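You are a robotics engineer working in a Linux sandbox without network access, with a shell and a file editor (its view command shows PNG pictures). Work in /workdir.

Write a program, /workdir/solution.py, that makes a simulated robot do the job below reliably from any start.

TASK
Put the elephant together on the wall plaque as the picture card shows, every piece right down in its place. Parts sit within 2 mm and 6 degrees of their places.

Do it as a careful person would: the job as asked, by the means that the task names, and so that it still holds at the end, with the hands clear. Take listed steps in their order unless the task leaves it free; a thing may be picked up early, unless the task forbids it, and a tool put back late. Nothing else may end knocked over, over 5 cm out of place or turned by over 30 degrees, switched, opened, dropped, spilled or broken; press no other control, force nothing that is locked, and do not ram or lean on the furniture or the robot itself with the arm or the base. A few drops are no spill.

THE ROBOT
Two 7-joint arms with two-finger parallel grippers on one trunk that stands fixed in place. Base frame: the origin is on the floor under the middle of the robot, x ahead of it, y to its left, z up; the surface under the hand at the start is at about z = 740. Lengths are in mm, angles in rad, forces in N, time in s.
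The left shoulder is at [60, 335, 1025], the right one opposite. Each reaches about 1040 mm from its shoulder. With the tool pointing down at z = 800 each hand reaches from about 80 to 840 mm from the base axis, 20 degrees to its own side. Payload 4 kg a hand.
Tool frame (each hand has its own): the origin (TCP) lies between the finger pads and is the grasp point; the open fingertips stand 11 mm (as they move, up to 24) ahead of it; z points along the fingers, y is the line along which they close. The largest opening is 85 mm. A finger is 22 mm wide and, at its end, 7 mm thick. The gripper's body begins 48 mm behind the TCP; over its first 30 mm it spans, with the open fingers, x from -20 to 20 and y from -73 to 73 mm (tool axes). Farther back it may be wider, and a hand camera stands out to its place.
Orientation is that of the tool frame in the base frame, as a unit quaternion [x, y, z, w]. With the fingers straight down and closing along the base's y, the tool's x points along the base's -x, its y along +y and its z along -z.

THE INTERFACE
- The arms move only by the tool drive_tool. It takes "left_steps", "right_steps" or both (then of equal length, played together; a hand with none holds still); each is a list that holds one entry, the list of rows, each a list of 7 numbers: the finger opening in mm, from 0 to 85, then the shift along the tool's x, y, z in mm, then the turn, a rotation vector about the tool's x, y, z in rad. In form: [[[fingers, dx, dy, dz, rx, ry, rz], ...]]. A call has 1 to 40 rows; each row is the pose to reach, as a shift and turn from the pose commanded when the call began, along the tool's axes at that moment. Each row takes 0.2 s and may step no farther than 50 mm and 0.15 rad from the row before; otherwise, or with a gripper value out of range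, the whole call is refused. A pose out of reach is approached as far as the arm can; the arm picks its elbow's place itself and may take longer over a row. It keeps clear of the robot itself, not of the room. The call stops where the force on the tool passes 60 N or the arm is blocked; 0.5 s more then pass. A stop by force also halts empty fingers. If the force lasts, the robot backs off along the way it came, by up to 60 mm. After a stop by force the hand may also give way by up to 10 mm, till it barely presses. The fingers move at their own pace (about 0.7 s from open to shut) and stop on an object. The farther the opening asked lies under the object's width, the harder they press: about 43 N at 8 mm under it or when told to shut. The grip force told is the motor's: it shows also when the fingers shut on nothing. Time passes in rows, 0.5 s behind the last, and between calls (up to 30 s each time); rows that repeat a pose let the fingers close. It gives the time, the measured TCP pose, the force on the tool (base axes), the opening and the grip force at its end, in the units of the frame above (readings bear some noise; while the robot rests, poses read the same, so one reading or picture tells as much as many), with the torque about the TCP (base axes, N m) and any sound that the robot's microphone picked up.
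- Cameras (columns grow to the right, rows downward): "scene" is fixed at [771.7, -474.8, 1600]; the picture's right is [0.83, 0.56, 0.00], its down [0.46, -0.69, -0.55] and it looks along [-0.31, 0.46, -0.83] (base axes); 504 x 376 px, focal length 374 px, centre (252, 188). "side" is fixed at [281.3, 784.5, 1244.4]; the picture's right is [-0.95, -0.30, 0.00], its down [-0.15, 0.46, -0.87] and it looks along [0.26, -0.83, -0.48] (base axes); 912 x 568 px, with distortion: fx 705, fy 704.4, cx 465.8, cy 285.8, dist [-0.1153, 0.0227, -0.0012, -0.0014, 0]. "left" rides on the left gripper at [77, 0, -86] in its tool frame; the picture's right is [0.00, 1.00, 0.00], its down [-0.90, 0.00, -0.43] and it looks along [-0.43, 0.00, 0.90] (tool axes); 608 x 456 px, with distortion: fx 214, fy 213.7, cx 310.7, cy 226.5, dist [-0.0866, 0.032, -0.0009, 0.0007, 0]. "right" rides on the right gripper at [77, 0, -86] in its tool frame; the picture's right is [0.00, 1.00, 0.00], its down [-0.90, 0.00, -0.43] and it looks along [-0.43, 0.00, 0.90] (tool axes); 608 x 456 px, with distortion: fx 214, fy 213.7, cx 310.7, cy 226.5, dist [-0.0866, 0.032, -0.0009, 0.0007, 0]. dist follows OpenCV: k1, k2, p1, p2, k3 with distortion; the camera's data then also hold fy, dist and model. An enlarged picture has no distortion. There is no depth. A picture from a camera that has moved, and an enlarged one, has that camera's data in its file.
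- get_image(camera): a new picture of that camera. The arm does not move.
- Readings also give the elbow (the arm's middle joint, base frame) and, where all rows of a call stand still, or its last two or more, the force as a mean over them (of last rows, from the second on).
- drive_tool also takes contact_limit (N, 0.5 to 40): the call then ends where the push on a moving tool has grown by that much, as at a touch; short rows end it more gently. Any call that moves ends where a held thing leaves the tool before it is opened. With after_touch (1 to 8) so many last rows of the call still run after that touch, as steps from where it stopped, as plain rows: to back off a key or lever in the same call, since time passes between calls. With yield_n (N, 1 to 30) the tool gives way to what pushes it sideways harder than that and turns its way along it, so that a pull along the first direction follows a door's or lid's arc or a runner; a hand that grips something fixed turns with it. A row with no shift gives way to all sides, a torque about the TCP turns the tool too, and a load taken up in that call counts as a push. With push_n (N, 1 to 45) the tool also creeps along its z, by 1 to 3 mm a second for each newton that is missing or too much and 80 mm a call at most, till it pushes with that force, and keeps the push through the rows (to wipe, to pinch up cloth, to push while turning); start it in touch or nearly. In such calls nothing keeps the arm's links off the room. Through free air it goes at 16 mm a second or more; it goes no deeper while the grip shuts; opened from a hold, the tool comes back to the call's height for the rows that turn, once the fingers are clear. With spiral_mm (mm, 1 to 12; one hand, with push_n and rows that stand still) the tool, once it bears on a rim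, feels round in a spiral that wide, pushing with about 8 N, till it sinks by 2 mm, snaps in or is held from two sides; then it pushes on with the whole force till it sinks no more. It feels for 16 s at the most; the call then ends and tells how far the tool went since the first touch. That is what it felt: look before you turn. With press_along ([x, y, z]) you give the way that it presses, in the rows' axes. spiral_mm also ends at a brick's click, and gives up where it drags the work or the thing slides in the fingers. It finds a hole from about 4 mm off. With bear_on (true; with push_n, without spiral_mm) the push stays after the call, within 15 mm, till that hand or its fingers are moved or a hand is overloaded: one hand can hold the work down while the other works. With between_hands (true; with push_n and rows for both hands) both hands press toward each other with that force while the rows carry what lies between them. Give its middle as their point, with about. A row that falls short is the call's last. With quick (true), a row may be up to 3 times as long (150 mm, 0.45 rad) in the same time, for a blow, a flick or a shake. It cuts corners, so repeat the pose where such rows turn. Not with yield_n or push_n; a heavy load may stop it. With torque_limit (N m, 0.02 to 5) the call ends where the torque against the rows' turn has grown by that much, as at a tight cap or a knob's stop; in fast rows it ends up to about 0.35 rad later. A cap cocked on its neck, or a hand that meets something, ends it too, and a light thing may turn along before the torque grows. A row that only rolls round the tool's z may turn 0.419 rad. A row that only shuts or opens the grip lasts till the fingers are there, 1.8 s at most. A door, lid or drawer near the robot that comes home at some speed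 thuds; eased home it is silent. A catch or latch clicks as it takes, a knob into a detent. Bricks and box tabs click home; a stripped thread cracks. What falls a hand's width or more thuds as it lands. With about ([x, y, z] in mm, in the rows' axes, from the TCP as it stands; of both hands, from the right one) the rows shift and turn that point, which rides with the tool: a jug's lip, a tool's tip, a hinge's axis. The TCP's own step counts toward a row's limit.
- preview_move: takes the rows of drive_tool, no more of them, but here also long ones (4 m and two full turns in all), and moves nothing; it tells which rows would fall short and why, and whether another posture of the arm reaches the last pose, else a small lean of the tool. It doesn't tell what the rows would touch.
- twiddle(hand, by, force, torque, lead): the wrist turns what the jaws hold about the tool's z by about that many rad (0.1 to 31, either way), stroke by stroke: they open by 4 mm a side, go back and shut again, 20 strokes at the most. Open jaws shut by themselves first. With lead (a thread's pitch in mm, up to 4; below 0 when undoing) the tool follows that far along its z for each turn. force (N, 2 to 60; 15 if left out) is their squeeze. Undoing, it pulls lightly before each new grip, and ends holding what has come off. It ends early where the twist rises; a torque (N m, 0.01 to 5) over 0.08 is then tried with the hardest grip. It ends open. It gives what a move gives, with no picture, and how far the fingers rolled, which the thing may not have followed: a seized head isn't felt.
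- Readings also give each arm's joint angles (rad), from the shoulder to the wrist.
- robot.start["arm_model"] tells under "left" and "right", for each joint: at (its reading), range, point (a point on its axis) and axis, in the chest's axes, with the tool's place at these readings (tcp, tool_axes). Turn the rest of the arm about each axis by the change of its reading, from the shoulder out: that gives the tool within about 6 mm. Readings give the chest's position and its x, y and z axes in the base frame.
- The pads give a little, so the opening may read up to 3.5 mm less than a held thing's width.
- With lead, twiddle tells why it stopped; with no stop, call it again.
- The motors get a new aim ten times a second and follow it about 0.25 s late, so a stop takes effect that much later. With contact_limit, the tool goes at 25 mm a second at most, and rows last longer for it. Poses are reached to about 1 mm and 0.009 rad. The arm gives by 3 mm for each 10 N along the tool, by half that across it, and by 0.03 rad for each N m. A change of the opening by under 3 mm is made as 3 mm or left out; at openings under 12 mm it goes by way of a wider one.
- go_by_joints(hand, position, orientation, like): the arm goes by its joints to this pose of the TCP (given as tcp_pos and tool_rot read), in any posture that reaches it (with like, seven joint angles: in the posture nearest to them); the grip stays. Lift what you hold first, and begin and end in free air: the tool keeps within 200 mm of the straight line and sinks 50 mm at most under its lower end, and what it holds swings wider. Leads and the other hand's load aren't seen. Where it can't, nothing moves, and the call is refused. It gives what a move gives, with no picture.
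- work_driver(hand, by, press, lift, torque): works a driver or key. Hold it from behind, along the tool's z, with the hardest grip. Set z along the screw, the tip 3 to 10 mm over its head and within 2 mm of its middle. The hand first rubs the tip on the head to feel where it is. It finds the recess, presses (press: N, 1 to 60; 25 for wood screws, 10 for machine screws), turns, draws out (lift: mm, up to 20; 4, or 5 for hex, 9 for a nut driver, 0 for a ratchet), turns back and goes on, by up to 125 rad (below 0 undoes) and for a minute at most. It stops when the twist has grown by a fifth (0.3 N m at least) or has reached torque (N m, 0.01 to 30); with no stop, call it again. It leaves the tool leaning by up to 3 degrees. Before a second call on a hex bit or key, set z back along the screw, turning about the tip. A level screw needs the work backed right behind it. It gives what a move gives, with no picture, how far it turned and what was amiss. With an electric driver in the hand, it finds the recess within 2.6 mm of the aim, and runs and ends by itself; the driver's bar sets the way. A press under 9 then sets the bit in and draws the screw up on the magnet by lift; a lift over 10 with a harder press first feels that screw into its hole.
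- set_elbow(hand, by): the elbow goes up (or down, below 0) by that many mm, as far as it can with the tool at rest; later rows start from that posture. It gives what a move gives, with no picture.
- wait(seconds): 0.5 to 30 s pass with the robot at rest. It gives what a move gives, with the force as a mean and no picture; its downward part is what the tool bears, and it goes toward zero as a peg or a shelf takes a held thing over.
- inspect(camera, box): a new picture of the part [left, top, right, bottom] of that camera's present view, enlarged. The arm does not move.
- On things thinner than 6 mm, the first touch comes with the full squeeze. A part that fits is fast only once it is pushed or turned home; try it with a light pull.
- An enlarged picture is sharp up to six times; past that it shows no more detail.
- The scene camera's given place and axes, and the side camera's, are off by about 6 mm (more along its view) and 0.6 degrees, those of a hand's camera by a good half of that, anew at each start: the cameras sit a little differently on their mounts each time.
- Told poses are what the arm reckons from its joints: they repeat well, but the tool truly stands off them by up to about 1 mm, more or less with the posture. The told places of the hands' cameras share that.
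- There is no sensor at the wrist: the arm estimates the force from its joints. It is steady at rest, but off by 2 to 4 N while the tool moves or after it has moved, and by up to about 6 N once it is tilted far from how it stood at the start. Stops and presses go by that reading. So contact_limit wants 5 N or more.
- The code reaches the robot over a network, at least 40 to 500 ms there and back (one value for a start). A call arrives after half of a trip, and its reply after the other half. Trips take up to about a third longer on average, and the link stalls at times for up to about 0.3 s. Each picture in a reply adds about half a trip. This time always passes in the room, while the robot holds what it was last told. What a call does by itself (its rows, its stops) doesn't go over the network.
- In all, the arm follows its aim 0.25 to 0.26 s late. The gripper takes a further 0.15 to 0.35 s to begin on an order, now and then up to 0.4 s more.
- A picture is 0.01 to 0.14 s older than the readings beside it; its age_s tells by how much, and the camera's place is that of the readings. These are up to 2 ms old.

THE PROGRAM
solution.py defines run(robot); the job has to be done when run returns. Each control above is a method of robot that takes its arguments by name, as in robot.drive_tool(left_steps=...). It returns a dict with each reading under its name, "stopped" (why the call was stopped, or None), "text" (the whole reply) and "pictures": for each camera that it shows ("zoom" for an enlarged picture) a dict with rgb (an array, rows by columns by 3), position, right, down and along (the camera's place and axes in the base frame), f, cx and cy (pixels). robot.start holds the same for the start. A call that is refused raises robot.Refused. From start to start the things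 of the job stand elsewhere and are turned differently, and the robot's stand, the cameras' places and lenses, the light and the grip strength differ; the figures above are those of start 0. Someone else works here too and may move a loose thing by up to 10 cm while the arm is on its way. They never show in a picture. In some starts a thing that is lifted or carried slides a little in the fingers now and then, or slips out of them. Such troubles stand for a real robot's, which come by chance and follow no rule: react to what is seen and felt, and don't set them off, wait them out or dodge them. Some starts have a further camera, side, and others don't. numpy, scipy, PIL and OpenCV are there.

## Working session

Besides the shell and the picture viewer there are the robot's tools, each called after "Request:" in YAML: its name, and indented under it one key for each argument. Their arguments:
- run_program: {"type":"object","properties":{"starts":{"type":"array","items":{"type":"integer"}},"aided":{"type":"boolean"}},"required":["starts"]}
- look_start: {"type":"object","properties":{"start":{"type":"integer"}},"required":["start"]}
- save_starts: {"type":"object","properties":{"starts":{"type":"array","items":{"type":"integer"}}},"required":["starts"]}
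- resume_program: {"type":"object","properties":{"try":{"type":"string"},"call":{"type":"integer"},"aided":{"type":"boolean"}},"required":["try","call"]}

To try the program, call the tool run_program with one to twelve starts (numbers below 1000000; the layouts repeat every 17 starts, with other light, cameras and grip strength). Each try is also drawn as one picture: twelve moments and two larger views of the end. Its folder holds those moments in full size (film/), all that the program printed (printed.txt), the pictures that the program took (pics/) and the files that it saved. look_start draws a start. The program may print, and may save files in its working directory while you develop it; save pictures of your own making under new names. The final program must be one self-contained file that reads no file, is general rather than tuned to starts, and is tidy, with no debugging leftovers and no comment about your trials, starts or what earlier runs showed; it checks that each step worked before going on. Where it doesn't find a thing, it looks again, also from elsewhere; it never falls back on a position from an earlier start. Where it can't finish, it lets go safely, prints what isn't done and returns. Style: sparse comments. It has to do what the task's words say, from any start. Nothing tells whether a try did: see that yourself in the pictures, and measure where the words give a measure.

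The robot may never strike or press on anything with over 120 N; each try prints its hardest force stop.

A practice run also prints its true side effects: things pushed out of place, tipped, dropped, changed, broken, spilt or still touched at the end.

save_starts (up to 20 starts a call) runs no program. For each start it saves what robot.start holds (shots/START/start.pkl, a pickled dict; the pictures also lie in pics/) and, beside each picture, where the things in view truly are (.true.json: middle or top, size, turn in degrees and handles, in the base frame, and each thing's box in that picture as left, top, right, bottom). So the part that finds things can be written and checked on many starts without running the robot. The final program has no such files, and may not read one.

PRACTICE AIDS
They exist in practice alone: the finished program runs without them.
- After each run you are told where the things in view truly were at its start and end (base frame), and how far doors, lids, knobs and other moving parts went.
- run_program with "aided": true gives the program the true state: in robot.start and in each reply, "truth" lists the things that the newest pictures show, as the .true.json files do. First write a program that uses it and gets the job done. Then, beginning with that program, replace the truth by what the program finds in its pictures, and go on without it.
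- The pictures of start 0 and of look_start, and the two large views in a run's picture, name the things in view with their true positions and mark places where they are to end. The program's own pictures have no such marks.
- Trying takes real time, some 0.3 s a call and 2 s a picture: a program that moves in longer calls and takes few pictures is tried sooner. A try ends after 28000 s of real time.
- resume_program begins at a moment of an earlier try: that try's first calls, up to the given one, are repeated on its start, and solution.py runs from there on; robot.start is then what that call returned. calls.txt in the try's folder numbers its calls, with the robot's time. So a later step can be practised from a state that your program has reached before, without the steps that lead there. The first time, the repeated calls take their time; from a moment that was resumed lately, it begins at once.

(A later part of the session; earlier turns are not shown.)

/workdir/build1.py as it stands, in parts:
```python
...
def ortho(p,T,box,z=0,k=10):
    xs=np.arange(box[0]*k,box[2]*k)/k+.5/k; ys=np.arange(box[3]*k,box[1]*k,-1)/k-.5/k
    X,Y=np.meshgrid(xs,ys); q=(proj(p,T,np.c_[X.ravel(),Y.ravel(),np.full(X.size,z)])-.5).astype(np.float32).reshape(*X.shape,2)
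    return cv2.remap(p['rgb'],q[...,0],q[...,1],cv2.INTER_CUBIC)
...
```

```bash
cd /workdir && ls && cat lib0.py && cat build1.py && cat cal3.py
```

```text
build1.py
cal0.py
cal1.pkl
cal1.py
cal2.pkl
cal2.py
cal3.pkl
cal3.py
col.py
exp1.py
exp2.py
exp3.py
exp4.py
lib0.py
models1.pkl
pics
runs
sheet.py
shots
solution.py
start0
v
import numpy as np, pickle, math, cv2
from scipy.spatial.transform import Rotation as Rot

def tool(yaw, pitch=0.):
    return Rot.from_euler('z', yaw).as_matrix() @ np.diag([-1., 1., -1.]) @ Rot.from_euler('y', pitch).as_matrix()
LOOK = math.atan2(0.431, 0.9024)
CAM = np.array([77, 0, -86.])
class Arm:
    def __init__(s, robot, hand):
        s.r, s.hand = robot, hand
        s.last = robot.start
        s.open = 85.; s.yaw = 0.; s.pitch = 0.
    def meas(s):
        return np.array(s.last[s.hand+'_tcp_pos']), Rot.from_quat(s.last[s.hand+'_tool_rot']).as_matrix()
    def split(s, R):
        ax = np.cross([0, 0, -1.], R[:, 2]); n = np.linalg.norm(ax)
        lean = ax/max(n, 1e-9)*math.atan2(n, -R[2, 2])
        x = Rot.from_rotvec(-lean).apply(R[:, 0])
        return lean, math.atan2(-x[1], -x[0])
    def move(s, p, yaw=None, pitch=None, op=None, step=45., hold=0, **kw):
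        yaw = s.yaw if yaw is None else yaw
        pitch = s.pitch if pitch is None else pitch
        op = s.open if op is None else op
        p = np.array(p, float)
        p0, R0 = s.meas()
        l0, y0 = s.split(R0); y0 += round((s.yaw-y0)/2/math.pi)*2*math.pi
        l1, _ = s.split(tool(yaw, pitch))
        n = max(1, math.ceil(np.linalg.norm(p-p0)/step), math.ceil(math.hypot(yaw-y0, np.linalg.norm(l1-l0))/0.12))
        P = [(p0+(p-p0)*k/n, Rot.from_rotvec(l0+(l1-l0)*k/n).as_matrix()@tool(y0+(yaw-y0)*k/n)) for k in range(1, n+1)]+[(p, tool(yaw, pitch))]*hold
        for i in range(0, len(P), 24):
            p0, R0 = s.meas()
            rows = [[op, *(R0.T@(q-p0)), *Rot.from_matrix(R0.T@R).as_rotvec()] for q, R in P[i:i+24]]
            s.last = s.r.drive_tool(**{s.hand+'_steps': [[list(map(float, r)) for r in rows]]}, **kw)
            if s.last['stopped'] or 'out of reach' in s.last['text']: break
        s.yaw, s.pitch, s.open = yaw, pitch, op
        q, R = s.meas()
        print(s.hand, 'to', p.round(1), round(yaw, 2), round(pitch, 2), 'err', (q-p).round(1), Rot.from_matrix(R@tool(yaw, pitch).T).as_rotvec().round(4), s.last[s.hand+'_joint angles'], s.last[s.hand+'_opening'], s.last[s.hand+'_ft_force'], s.last['stopped'], [l for l in s.last['text'].split('\n') if 'reach' in l])
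        return s.last
    def aim(s, target, dist, yaw, pitch, **kw):
        R = tool(yaw, pitch)
        cam = np.array(target, float) - dist * R @ np.array([-0.431, 0, 0.9024])
        return s.move(cam - R@CAM, yaw, pitch, **kw)
exec(open('cal0.py').read().split('out=pickle')[0]); exec('def H'+open('cal0.py').read().split('def H')[1].split('G=np.array')[0])
from scipy.ndimage import gaussian_filter1d, map_coordinates
from scipy import sparse
out,MOUNT,PL=pickle.load(open('cal3.pkl','rb'))
TR={t['name']:t for o in out for t in o[2].get('truth',[])}
def chroma(P):
    l=np.log(P+6.); return l[...,0]-l[...,1],l[...,1]-l[...,2]
def member(kind,P):
    a,b=chroma(P)
    return {'orange':(a-.4*b>.17)&(a>.36),'red':a>.6,'yellow':b>.8,'green':a<-.25}[kind]
W={'orange':[1,-1.25,0],'red':[1,-1.25,0],'yellow':[0,1,-1.3],'green':[-1,1,0]}
def ortho(p,T,box,z=0,k=10):
    xs=np.arange(box[0]*k,box[2]*k)/k+.5/k; ys=np.arange(box[3]*k,box[1]*k,-1)/k-.5/k
    X,Y=np.meshgrid(xs,ys); q=(proj(p,T,np.c_[X.ravel(),Y.ravel(),np.full(X.size,z)])-.5).astype(np.float32).reshape(*X.shape,2)
    return cv2.remap(p['rgb'],q[...,0],q[...,1],cv2.INTER_CUBIC)
def resample(c,step):
    c=np.vstack([c,c[:1]]); s=np.r_[0,np.cumsum(np.linalg.norm(np.diff(c,axis=0),axis=1))]
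    t=np.linspace(0,s[-1],int(s[-1]/step),endpoint=False); return np.c_[np.interp(t,s,c[:,0]),np.interp(t,s,c[:,1])]
def normals(c):
    t=np.roll(c,-1,0)-np.roll(c,1,0); t/=np.linalg.norm(t,axis=1)[:,None]; return np.c_[t[:,1],-t[:,0]]
def find(p,T,X,N,w,kind,reach):
    u=proj(p,T,X)-.5; tn=np.cross([0,0,1.],N); t=proj(p,T,X+.1*tn)-.5-u; n=np.c_[t[:,1],-t[:,0]]; n/=np.linalg.norm(n,axis=1)[:,None]
    n*=np.sign(((proj(p,T,X+.1*N)-.5-u)*n).sum(1))[:,None]
    s=np.arange(-reach-4,reach+4.01,.25); q=(u[:,None]+s[None,:,None]*n[:,None]).astype(np.float32)
    im=cv2.GaussianBlur(p['rgb'].astype(np.float32),(0,0),.7)
    P=np.stack([map_coordinates(im[...,c],[q[...,1],q[...,0]],order=1,mode='nearest') for c in range(3)],-1)
    g=-gaussian_filter1d(P@np.array(w,float),3,axis=1,order=1)*4
    sc=g.copy()
    if kind:
        m=member(kind,P); sc=sc*np.roll(m,8,1)*~np.roll(m,-14,1)
    sc[:,:16]=0; sc[:,-16:]=0
    k=sc.argmax(1).clip(1,len(s)-2); i=np.arange(len(k)); a,b,c=g[i,k-1],g[i,k],g[i,k+1]
    ok=(sc[i,k]>3)&(b>=a)&(b>=c)&(u.min(1)>8)&(u[:,0]<im.shape[1]-8)&(u[:,1]<im.shape[0]-8)
    d=s[k]+.125*(a-c)/np.minimum(a-2*b+c,-1e-6)
    return ok,u+d[:,None]*n,n,d
if __name__=='__main__':
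  models={}
  for name,kind,h in[('body piece','orange',17),('head piece','orange',17),('trunk piece','orange',17),('front leg piece','orange',17),('hind leg piece','orange',17),('tail piece','orange',17),('ear piece','red',10),('saddle cloth piece','yellow',10),('mirror boss','green',17)]:
    vs=[o for o in out if o[0]==name]; tr=TR[name]
    T0=H(Rot.from_euler('z',tr['yaw'],degrees=True).as_matrix(),[*tr['centre'][:2],PL[vs[0][1]][2,3]-12])
    ps=[o[2]['pictures']['zoom'] for o in vs]; Ts=[o[2]['Tb']@T0 for o in vs]
    im=ortho(ps[0],Ts[0],[-60,-60,60,60],h-.8)
    m=member(kind,im.astype(float)).astype(np.uint8); m=cv2.morphologyEx(m,cv2.MORPH_CLOSE,np.ones((5,5)))
    c=max(cv2.findContours(m,cv2.RETR_EXTERNAL,cv2.CHAIN_APPROX_NONE)[0],key=cv2.contourArea)[:,0].astype(float)
    c=np.c_[(c[:,0]+.5)/10-60,60-(c[:,1]+.5)/10]
    if cv2.contourArea(c.astype(np.float32),True)<0: c=c[::-1]
    c=resample(gaussian_filter1d(c,3,axis=0,mode='wrap'),.6)
    par=np.array([0,h,.8,.5]); E=np.zeros((len(vs),6))
    for it,reach in enumerate([9,6,4,3,2,2]):
        n=normals(c); N=np.c_[n,0*n[:,0]]; obs=[]
        def prof(par): return np.array([[-par[2],par[0]+par[1]],[0,par[0]+par[1]-par[2]],[0,par[0]+par[3]],[-par[3],par[0]]])
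        for k,(p,T) in enumerate(zip(ps,Ts)):
            T=V(E[k])@T; C=np.linalg.inv(T)[:3,3]; a=((C[:2]-c)*n).sum(1); pr=prof(par)
            j=np.argmax(pr[None,:,0]*(C[2]-h/2)-pr[None,:,1]*a[:,None],1)
            X=np.c_[c+n*pr[j,:1],pr[j,1]]
            ok,u,nn,d=find(p,T,X,N,W[kind],kind,reach)
            obs.append((np.where(ok)[0],j[ok],u[ok],nn[ok]))
        M=len(c)
        def res(v):
            pr=prof(v[:4]); r=[]
            for k,(i,j,u,nn) in enumerate(obs):
                X=np.c_[c[i]+n[i]*(pr[j,0]+v[4+6*len(vs):][i])[:,None],pr[j,1]]
                r.append(((proj(ps[k],V(v[4+6*k:10+6*k])@Ts[k],X)-.5-u)*nn).sum(1)/.3)
                r.append(v[4+6*k:10+6*k]/[.04,.04,.04,.0001,.0001,.0001])
            o=v[4+6*len(vs):]
            return np.concatenate(r+[(o-np.roll(o,1))/.15,o/2,(v[2:4]-[.8,.5])/.2])
        s=least_squares(res,np.r_[par,E.ravel(),np.zeros(M)],loss='soft_l1',x_scale='jac',max_nfev=12)
        par=s.x[:4]; E=s.x[4:4+6*len(vs)].reshape(-1,6); c=resample(gaussian_filter1d(c+n*s.x[4+6*len(vs):,None],.5,axis=0,mode='wrap'),.6)
    print(name,'z0,h,ctop,cbot',par,'size',np.ptp(c,axis=0),'mid',(c.max(0)+c.min(0))/2,[len(o[0]) for o in obs],M,'med',np.median(np.abs(s.fun[:-2*M]))*.3,'E',np.abs(E[:,:3]).max())
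    models[name]=dict(c=c,par=par,ps=ps,Ts=[V(e)@T for e,T in zip(E,Ts)],kind=kind)
  pickle.dump(models,open('models1.pkl','wb'))
exec(open('cal0.py').read().split('G=np.array')[0])
G=np.array([[x,y,0] for y in(-78,78) for x in np.linspace(-113,113,29)],float)
_,MOUNT,PL=pickle.load(open('cal2.pkl','rb'))
out+=pickle.load(open('runs/005_start1/exp.pkl','rb'))
for hand in('left','right'):
  ids=[i for i,o in enumerate(out) if o[1]==hand and o[0] in('plaque','pocket')]
  D={i:dots(out[i][2]['pictures']['zoom']) for i in ids}
  ids=[i for i in ids if len(D[i])>8]
  for rep in range(2):
    obs=[]
    for i in ids:
        p=out[i][2]['pictures']['zoom']; d=D[i]; C=camT(p)
        q=proj(p,np.linalg.inv(C@V(MOUNT[hand]))@PL[hand],G)
        DD=np.linalg.norm(q[:,None]-d[None],axis=2); ok=DD.min(1)<3.5*p['f']/360
        obs.append((p,C,G[ok],d[DD.argmin(1)][ok]))
    def res(v):
        r=[]
        for k,(p,C,X,u) in enumerate(obs):
            e=v[12+6*k:18+6*k]
            r.append((proj(p,np.linalg.inv(C@V(v[:6])@V(e))@P0@V(v[6:12]),X)-.5-u).ravel()/0.1)
            r.append(e/[.15,.15,.15,.0004,.0004,.0004])
        return np.concatenate(r+[v[:6]/[4,4,4,.006,.006,.006]])
    s=least_squares(res,np.r_[MOUNT[hand],np.zeros(6+6*len(obs))],x_scale='jac',loss='soft_l1')
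    MOUNT[hand]=s.x[:6]; PL[hand]=P0@V(s.x[6:12])
    print(hand,[len(o[2]) for o in obs],np.sqrt(np.mean(s.fun**2)),s.x[:3],np.degrees(s.x[3:6]),s.x[6:9],np.degrees(s.x[9:12]))
  print(s.x[12:].reshape(-1,6)*[1,1,1,1000,1000,1000])
    out[i][2]['Tp']=np.linalg.inv(obs[k][1]@V(s.x[:6])@V(s.x[12+6*k:18+6*k]))@PL[hand]
for o in out:
    o[2]['Tb']=np.linalg.inv(camT(o[2]['pictures']['zoom'])@V(MOUNT[o[1]]))
pickle.dump((out,MOUNT,PL),open('cal3.pkl','wb'))
```

View /workdir/start0/pics/000_scene.png

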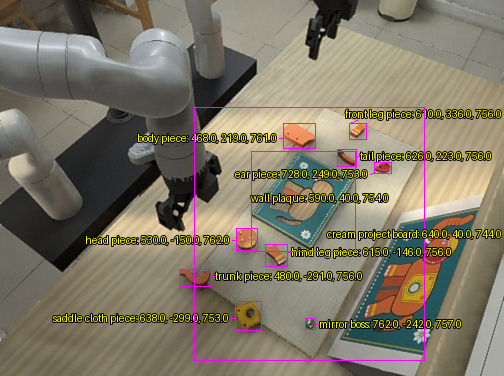

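View /workdir/v/plaque.png

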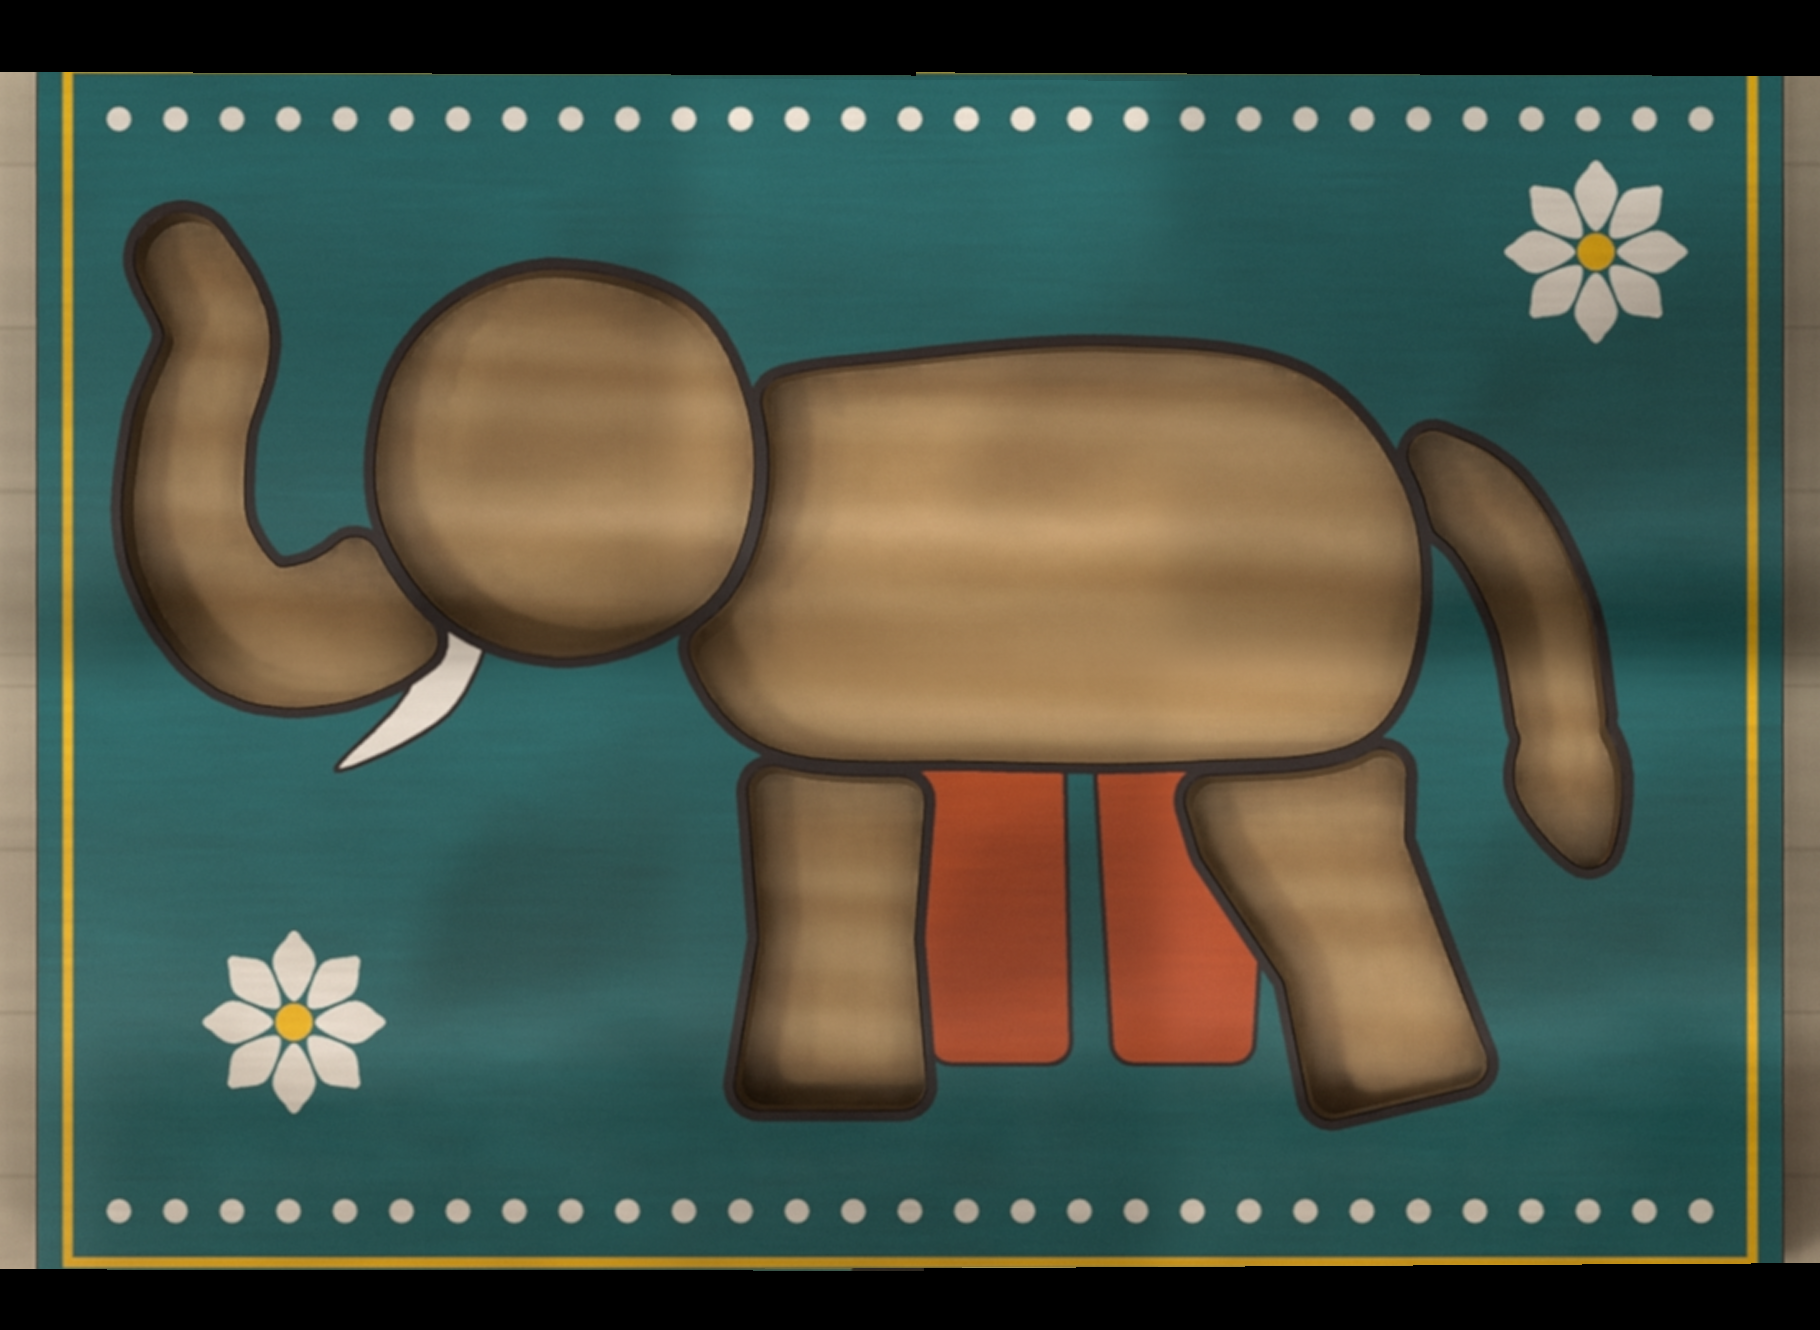

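```bash
cd /workdir && cat cal0.py && cat sheet.py && cat > b2.py <<'EOF'
from build1 import *
from sheet import sheet
M=pickle.load(open('models1.pkl','rb'))
ims=[]
for n,m in M.items():
    print(n,m['par'])
    im=ortho(m['ps'][0],m['Ts'][0],[-56,-40,56,40],m['par'][0]+m['par'][1],k=6).copy()
    c=m['c']; q=np.c_[(c[:,0]+56)*6,(40-c[:,1])*6]-.5
    cv2.polylines(im,[(q*16).astype(np.int32)],True,(0,0,255),1,cv2.LINE_AA,4)
    ims.append(im)
im=np.vstack([np.hstack(ims[i:i+3]) for i in (0,3,6)])
cv2.imwrite('v/pieces.png',im[...,::-1])
EOF
python3 b2.py
```

```text
import cv2,numpy as np,pickle
from scipy.spatial.transform import Rotation as Rot
from scipy.optimize import least_squares
np.set_printoptions(suppress=True,precision=3,linewidth=160)
out=pickle.load(open('runs/003_start1/exp.pkl','rb'))
def H(R,t):
    T=np.eye(4);T[:3,:3]=R;T[:3,3]=t;return T
def V(v): return H(Rot.from_rotvec(v[3:]).as_matrix(),v[:3])
def camT(p): 
    R=np.array([p['right'],p['down'],p['along']]).T
    u,_,vt=np.linalg.svd(R); return H(u@vt,p['position'])
def proj(p,T,X):
    Y=X@T[:3,:3].T+T[:3,3]; return Y[:,:2]/Y[:,2:]*p['f']+[p['cx'],p['cy']]
def dots(p):
    im=p['rgb'].astype(np.float32)
    r=im[:,:,0]
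    teal=((im[:,:,1]-r)>15).astype(np.uint8)
    n,lab,st,cen=cv2.connectedComponentsWithStats(1-teal)
    res=[]
    for i in range(1,n):
        x,y,w,h,a=st[i]
        if 6<a<500 and x>3 and y>3 and x+w<r.shape[1]-3 and y+h<r.shape[0]-3 and a>0.55*w*h:
            pt=r[y-2:y+h+2,x-2:x+w+2]
            if pt.max()<120 or im[int(cen[i][1]),int(cen[i][0]),2]<100: continue
            m=cv2.dilate((lab[y-2:y+h+2,x-2:x+w+2]==i).astype(np.uint8),np.ones((3,3)))
            wv=np.clip((pt-np.median(pt[m==0]))/(pt.max()-np.median(pt[m==0]))-0.2,0,0.6)*m
            yy,xx=np.mgrid[y-2:y+h+2,x-2:x+w+2]
            res.append([(wv*xx).sum()/wv.sum(),(wv*yy).sum()/wv.sum()])
    return np.array(res)
P0=H(Rot.from_euler('z',-np.pi/2).as_matrix(),[590,40,760])
G=np.array([[x,y,0] for y in(-78,78) for x in np.arange(-112,113,8)],float)
obs=[]
for i,o in enumerate(out):
    if o[0] not in('plaque',): continue
    p=o[2]['pictures']['zoom']; d=dots(p); C=camT(p)
    T=np.linalg.inv(C)@P0
    q=proj(p,T,G)
    best=max(((np.exp(-(np.linalg.norm(q[:,None]+[a,b]-d[None],axis=2).min(1)/3)**2).sum(),a,b) for a in range(-14,15) for b in range(-14,15)))
    D=np.linalg.norm(q[:,None]+best[1:]-d[None],axis=2); ok=D.min(1)<4.5
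    X,u=G[ok],d[D.argmin(1)][ok]
    s=least_squares(lambda v:(proj(p,T@V(v),X)-u).ravel(),np.zeros(6),loss='soft_l1',f_scale=0.3)
    W=C@T@V(s.x)
    print(i,o[1],len(d),ok.sum(),best[1:],'rms',np.sqrt(np.mean(s.fun**2)).round(3),W[:3,3],Rot.from_matrix(W[:3,:3]@P0[:3,:3].T).as_rotvec()*1000)
    obs.append((o[1],p,C,X,u,i))
def res(v,off=0):
    r=[]
    for k,(h,p,C,X,u,i) in enumerate(obs):
        X=X*[1,v[0],1]
        r.append((proj(p,np.linalg.inv(C)@P0@V(v[1+6*k:7+6*k]),X)+off-u).ravel())
    return np.concatenate(r)
for off in (0,-0.5):
    s=least_squares(res,np.r_[1,np.zeros(6*len(obs))],args=(off,),x_scale='jac'); print('off',off,'row y',78*s.x[0],np.sqrt(np.mean(s.fun**2)))
    rel=[np.linalg.inv(o[2])@P0@V(s.x[1+6*k:7+6*k]) for k,o in enumerate(obs)]
    for hand in('left','right'):
        ks=[k for k,o in enumerate(obs) if o[0]==hand]
        def r2(v):
            r=[]
            for k in ks:
                E=np.linalg.inv(P0@V(v[6:12]))@obs[k][2]@V(v[:6])@rel[k]
                r.append(np.r_[E[:3,3],Rot.from_matrix(E[:3,:3]).as_rotvec()*100])
            return np.concatenate(r+[v[:3]*0.02])
        t=least_squares(r2,np.zeros(12)); print(hand,'cam',t.x[:3],np.degrees(t.x[3:6]),'plaque',t.x[6:9],np.degrees(t.x[9:])); print(t.fun[:-3].reshape(-1,6))
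import cv2,numpy as np
def sheet(l,name,c=3,size=(608,456)):
    l=[cv2.resize(np.ascontiguousarray(i[:,:,::-1]),size,interpolation=cv2.INTER_AREA) for i in l]
    while len(l)%c: l.append(l[0]*0)
    cv2.imwrite(name,np.vstack([np.hstack(l[r*c:r*c+c]) for r in range(len(l)//c)]))
body piece [ 0.558 16.616  0.987  0.5  ]
head piece [ 0.38  16.696  1.011  0.5  ]
trunk piece [ 0.267 16.511  0.927  0.372]
front leg piece [ 0.628 16.758  1.133  0.5  ]
hind leg piece [ 0.924 16.389  1.146  0.052]
tail piece [ 0.65  16.413  0.723  0.439]
ear piece [0.521 9.592 0.858 0.5  ]
saddle cloth piece [ 0.202 10.223  1.4    0.5  ]
mirror boss [ 0.285 18.72   1.291  0.5  ]
```

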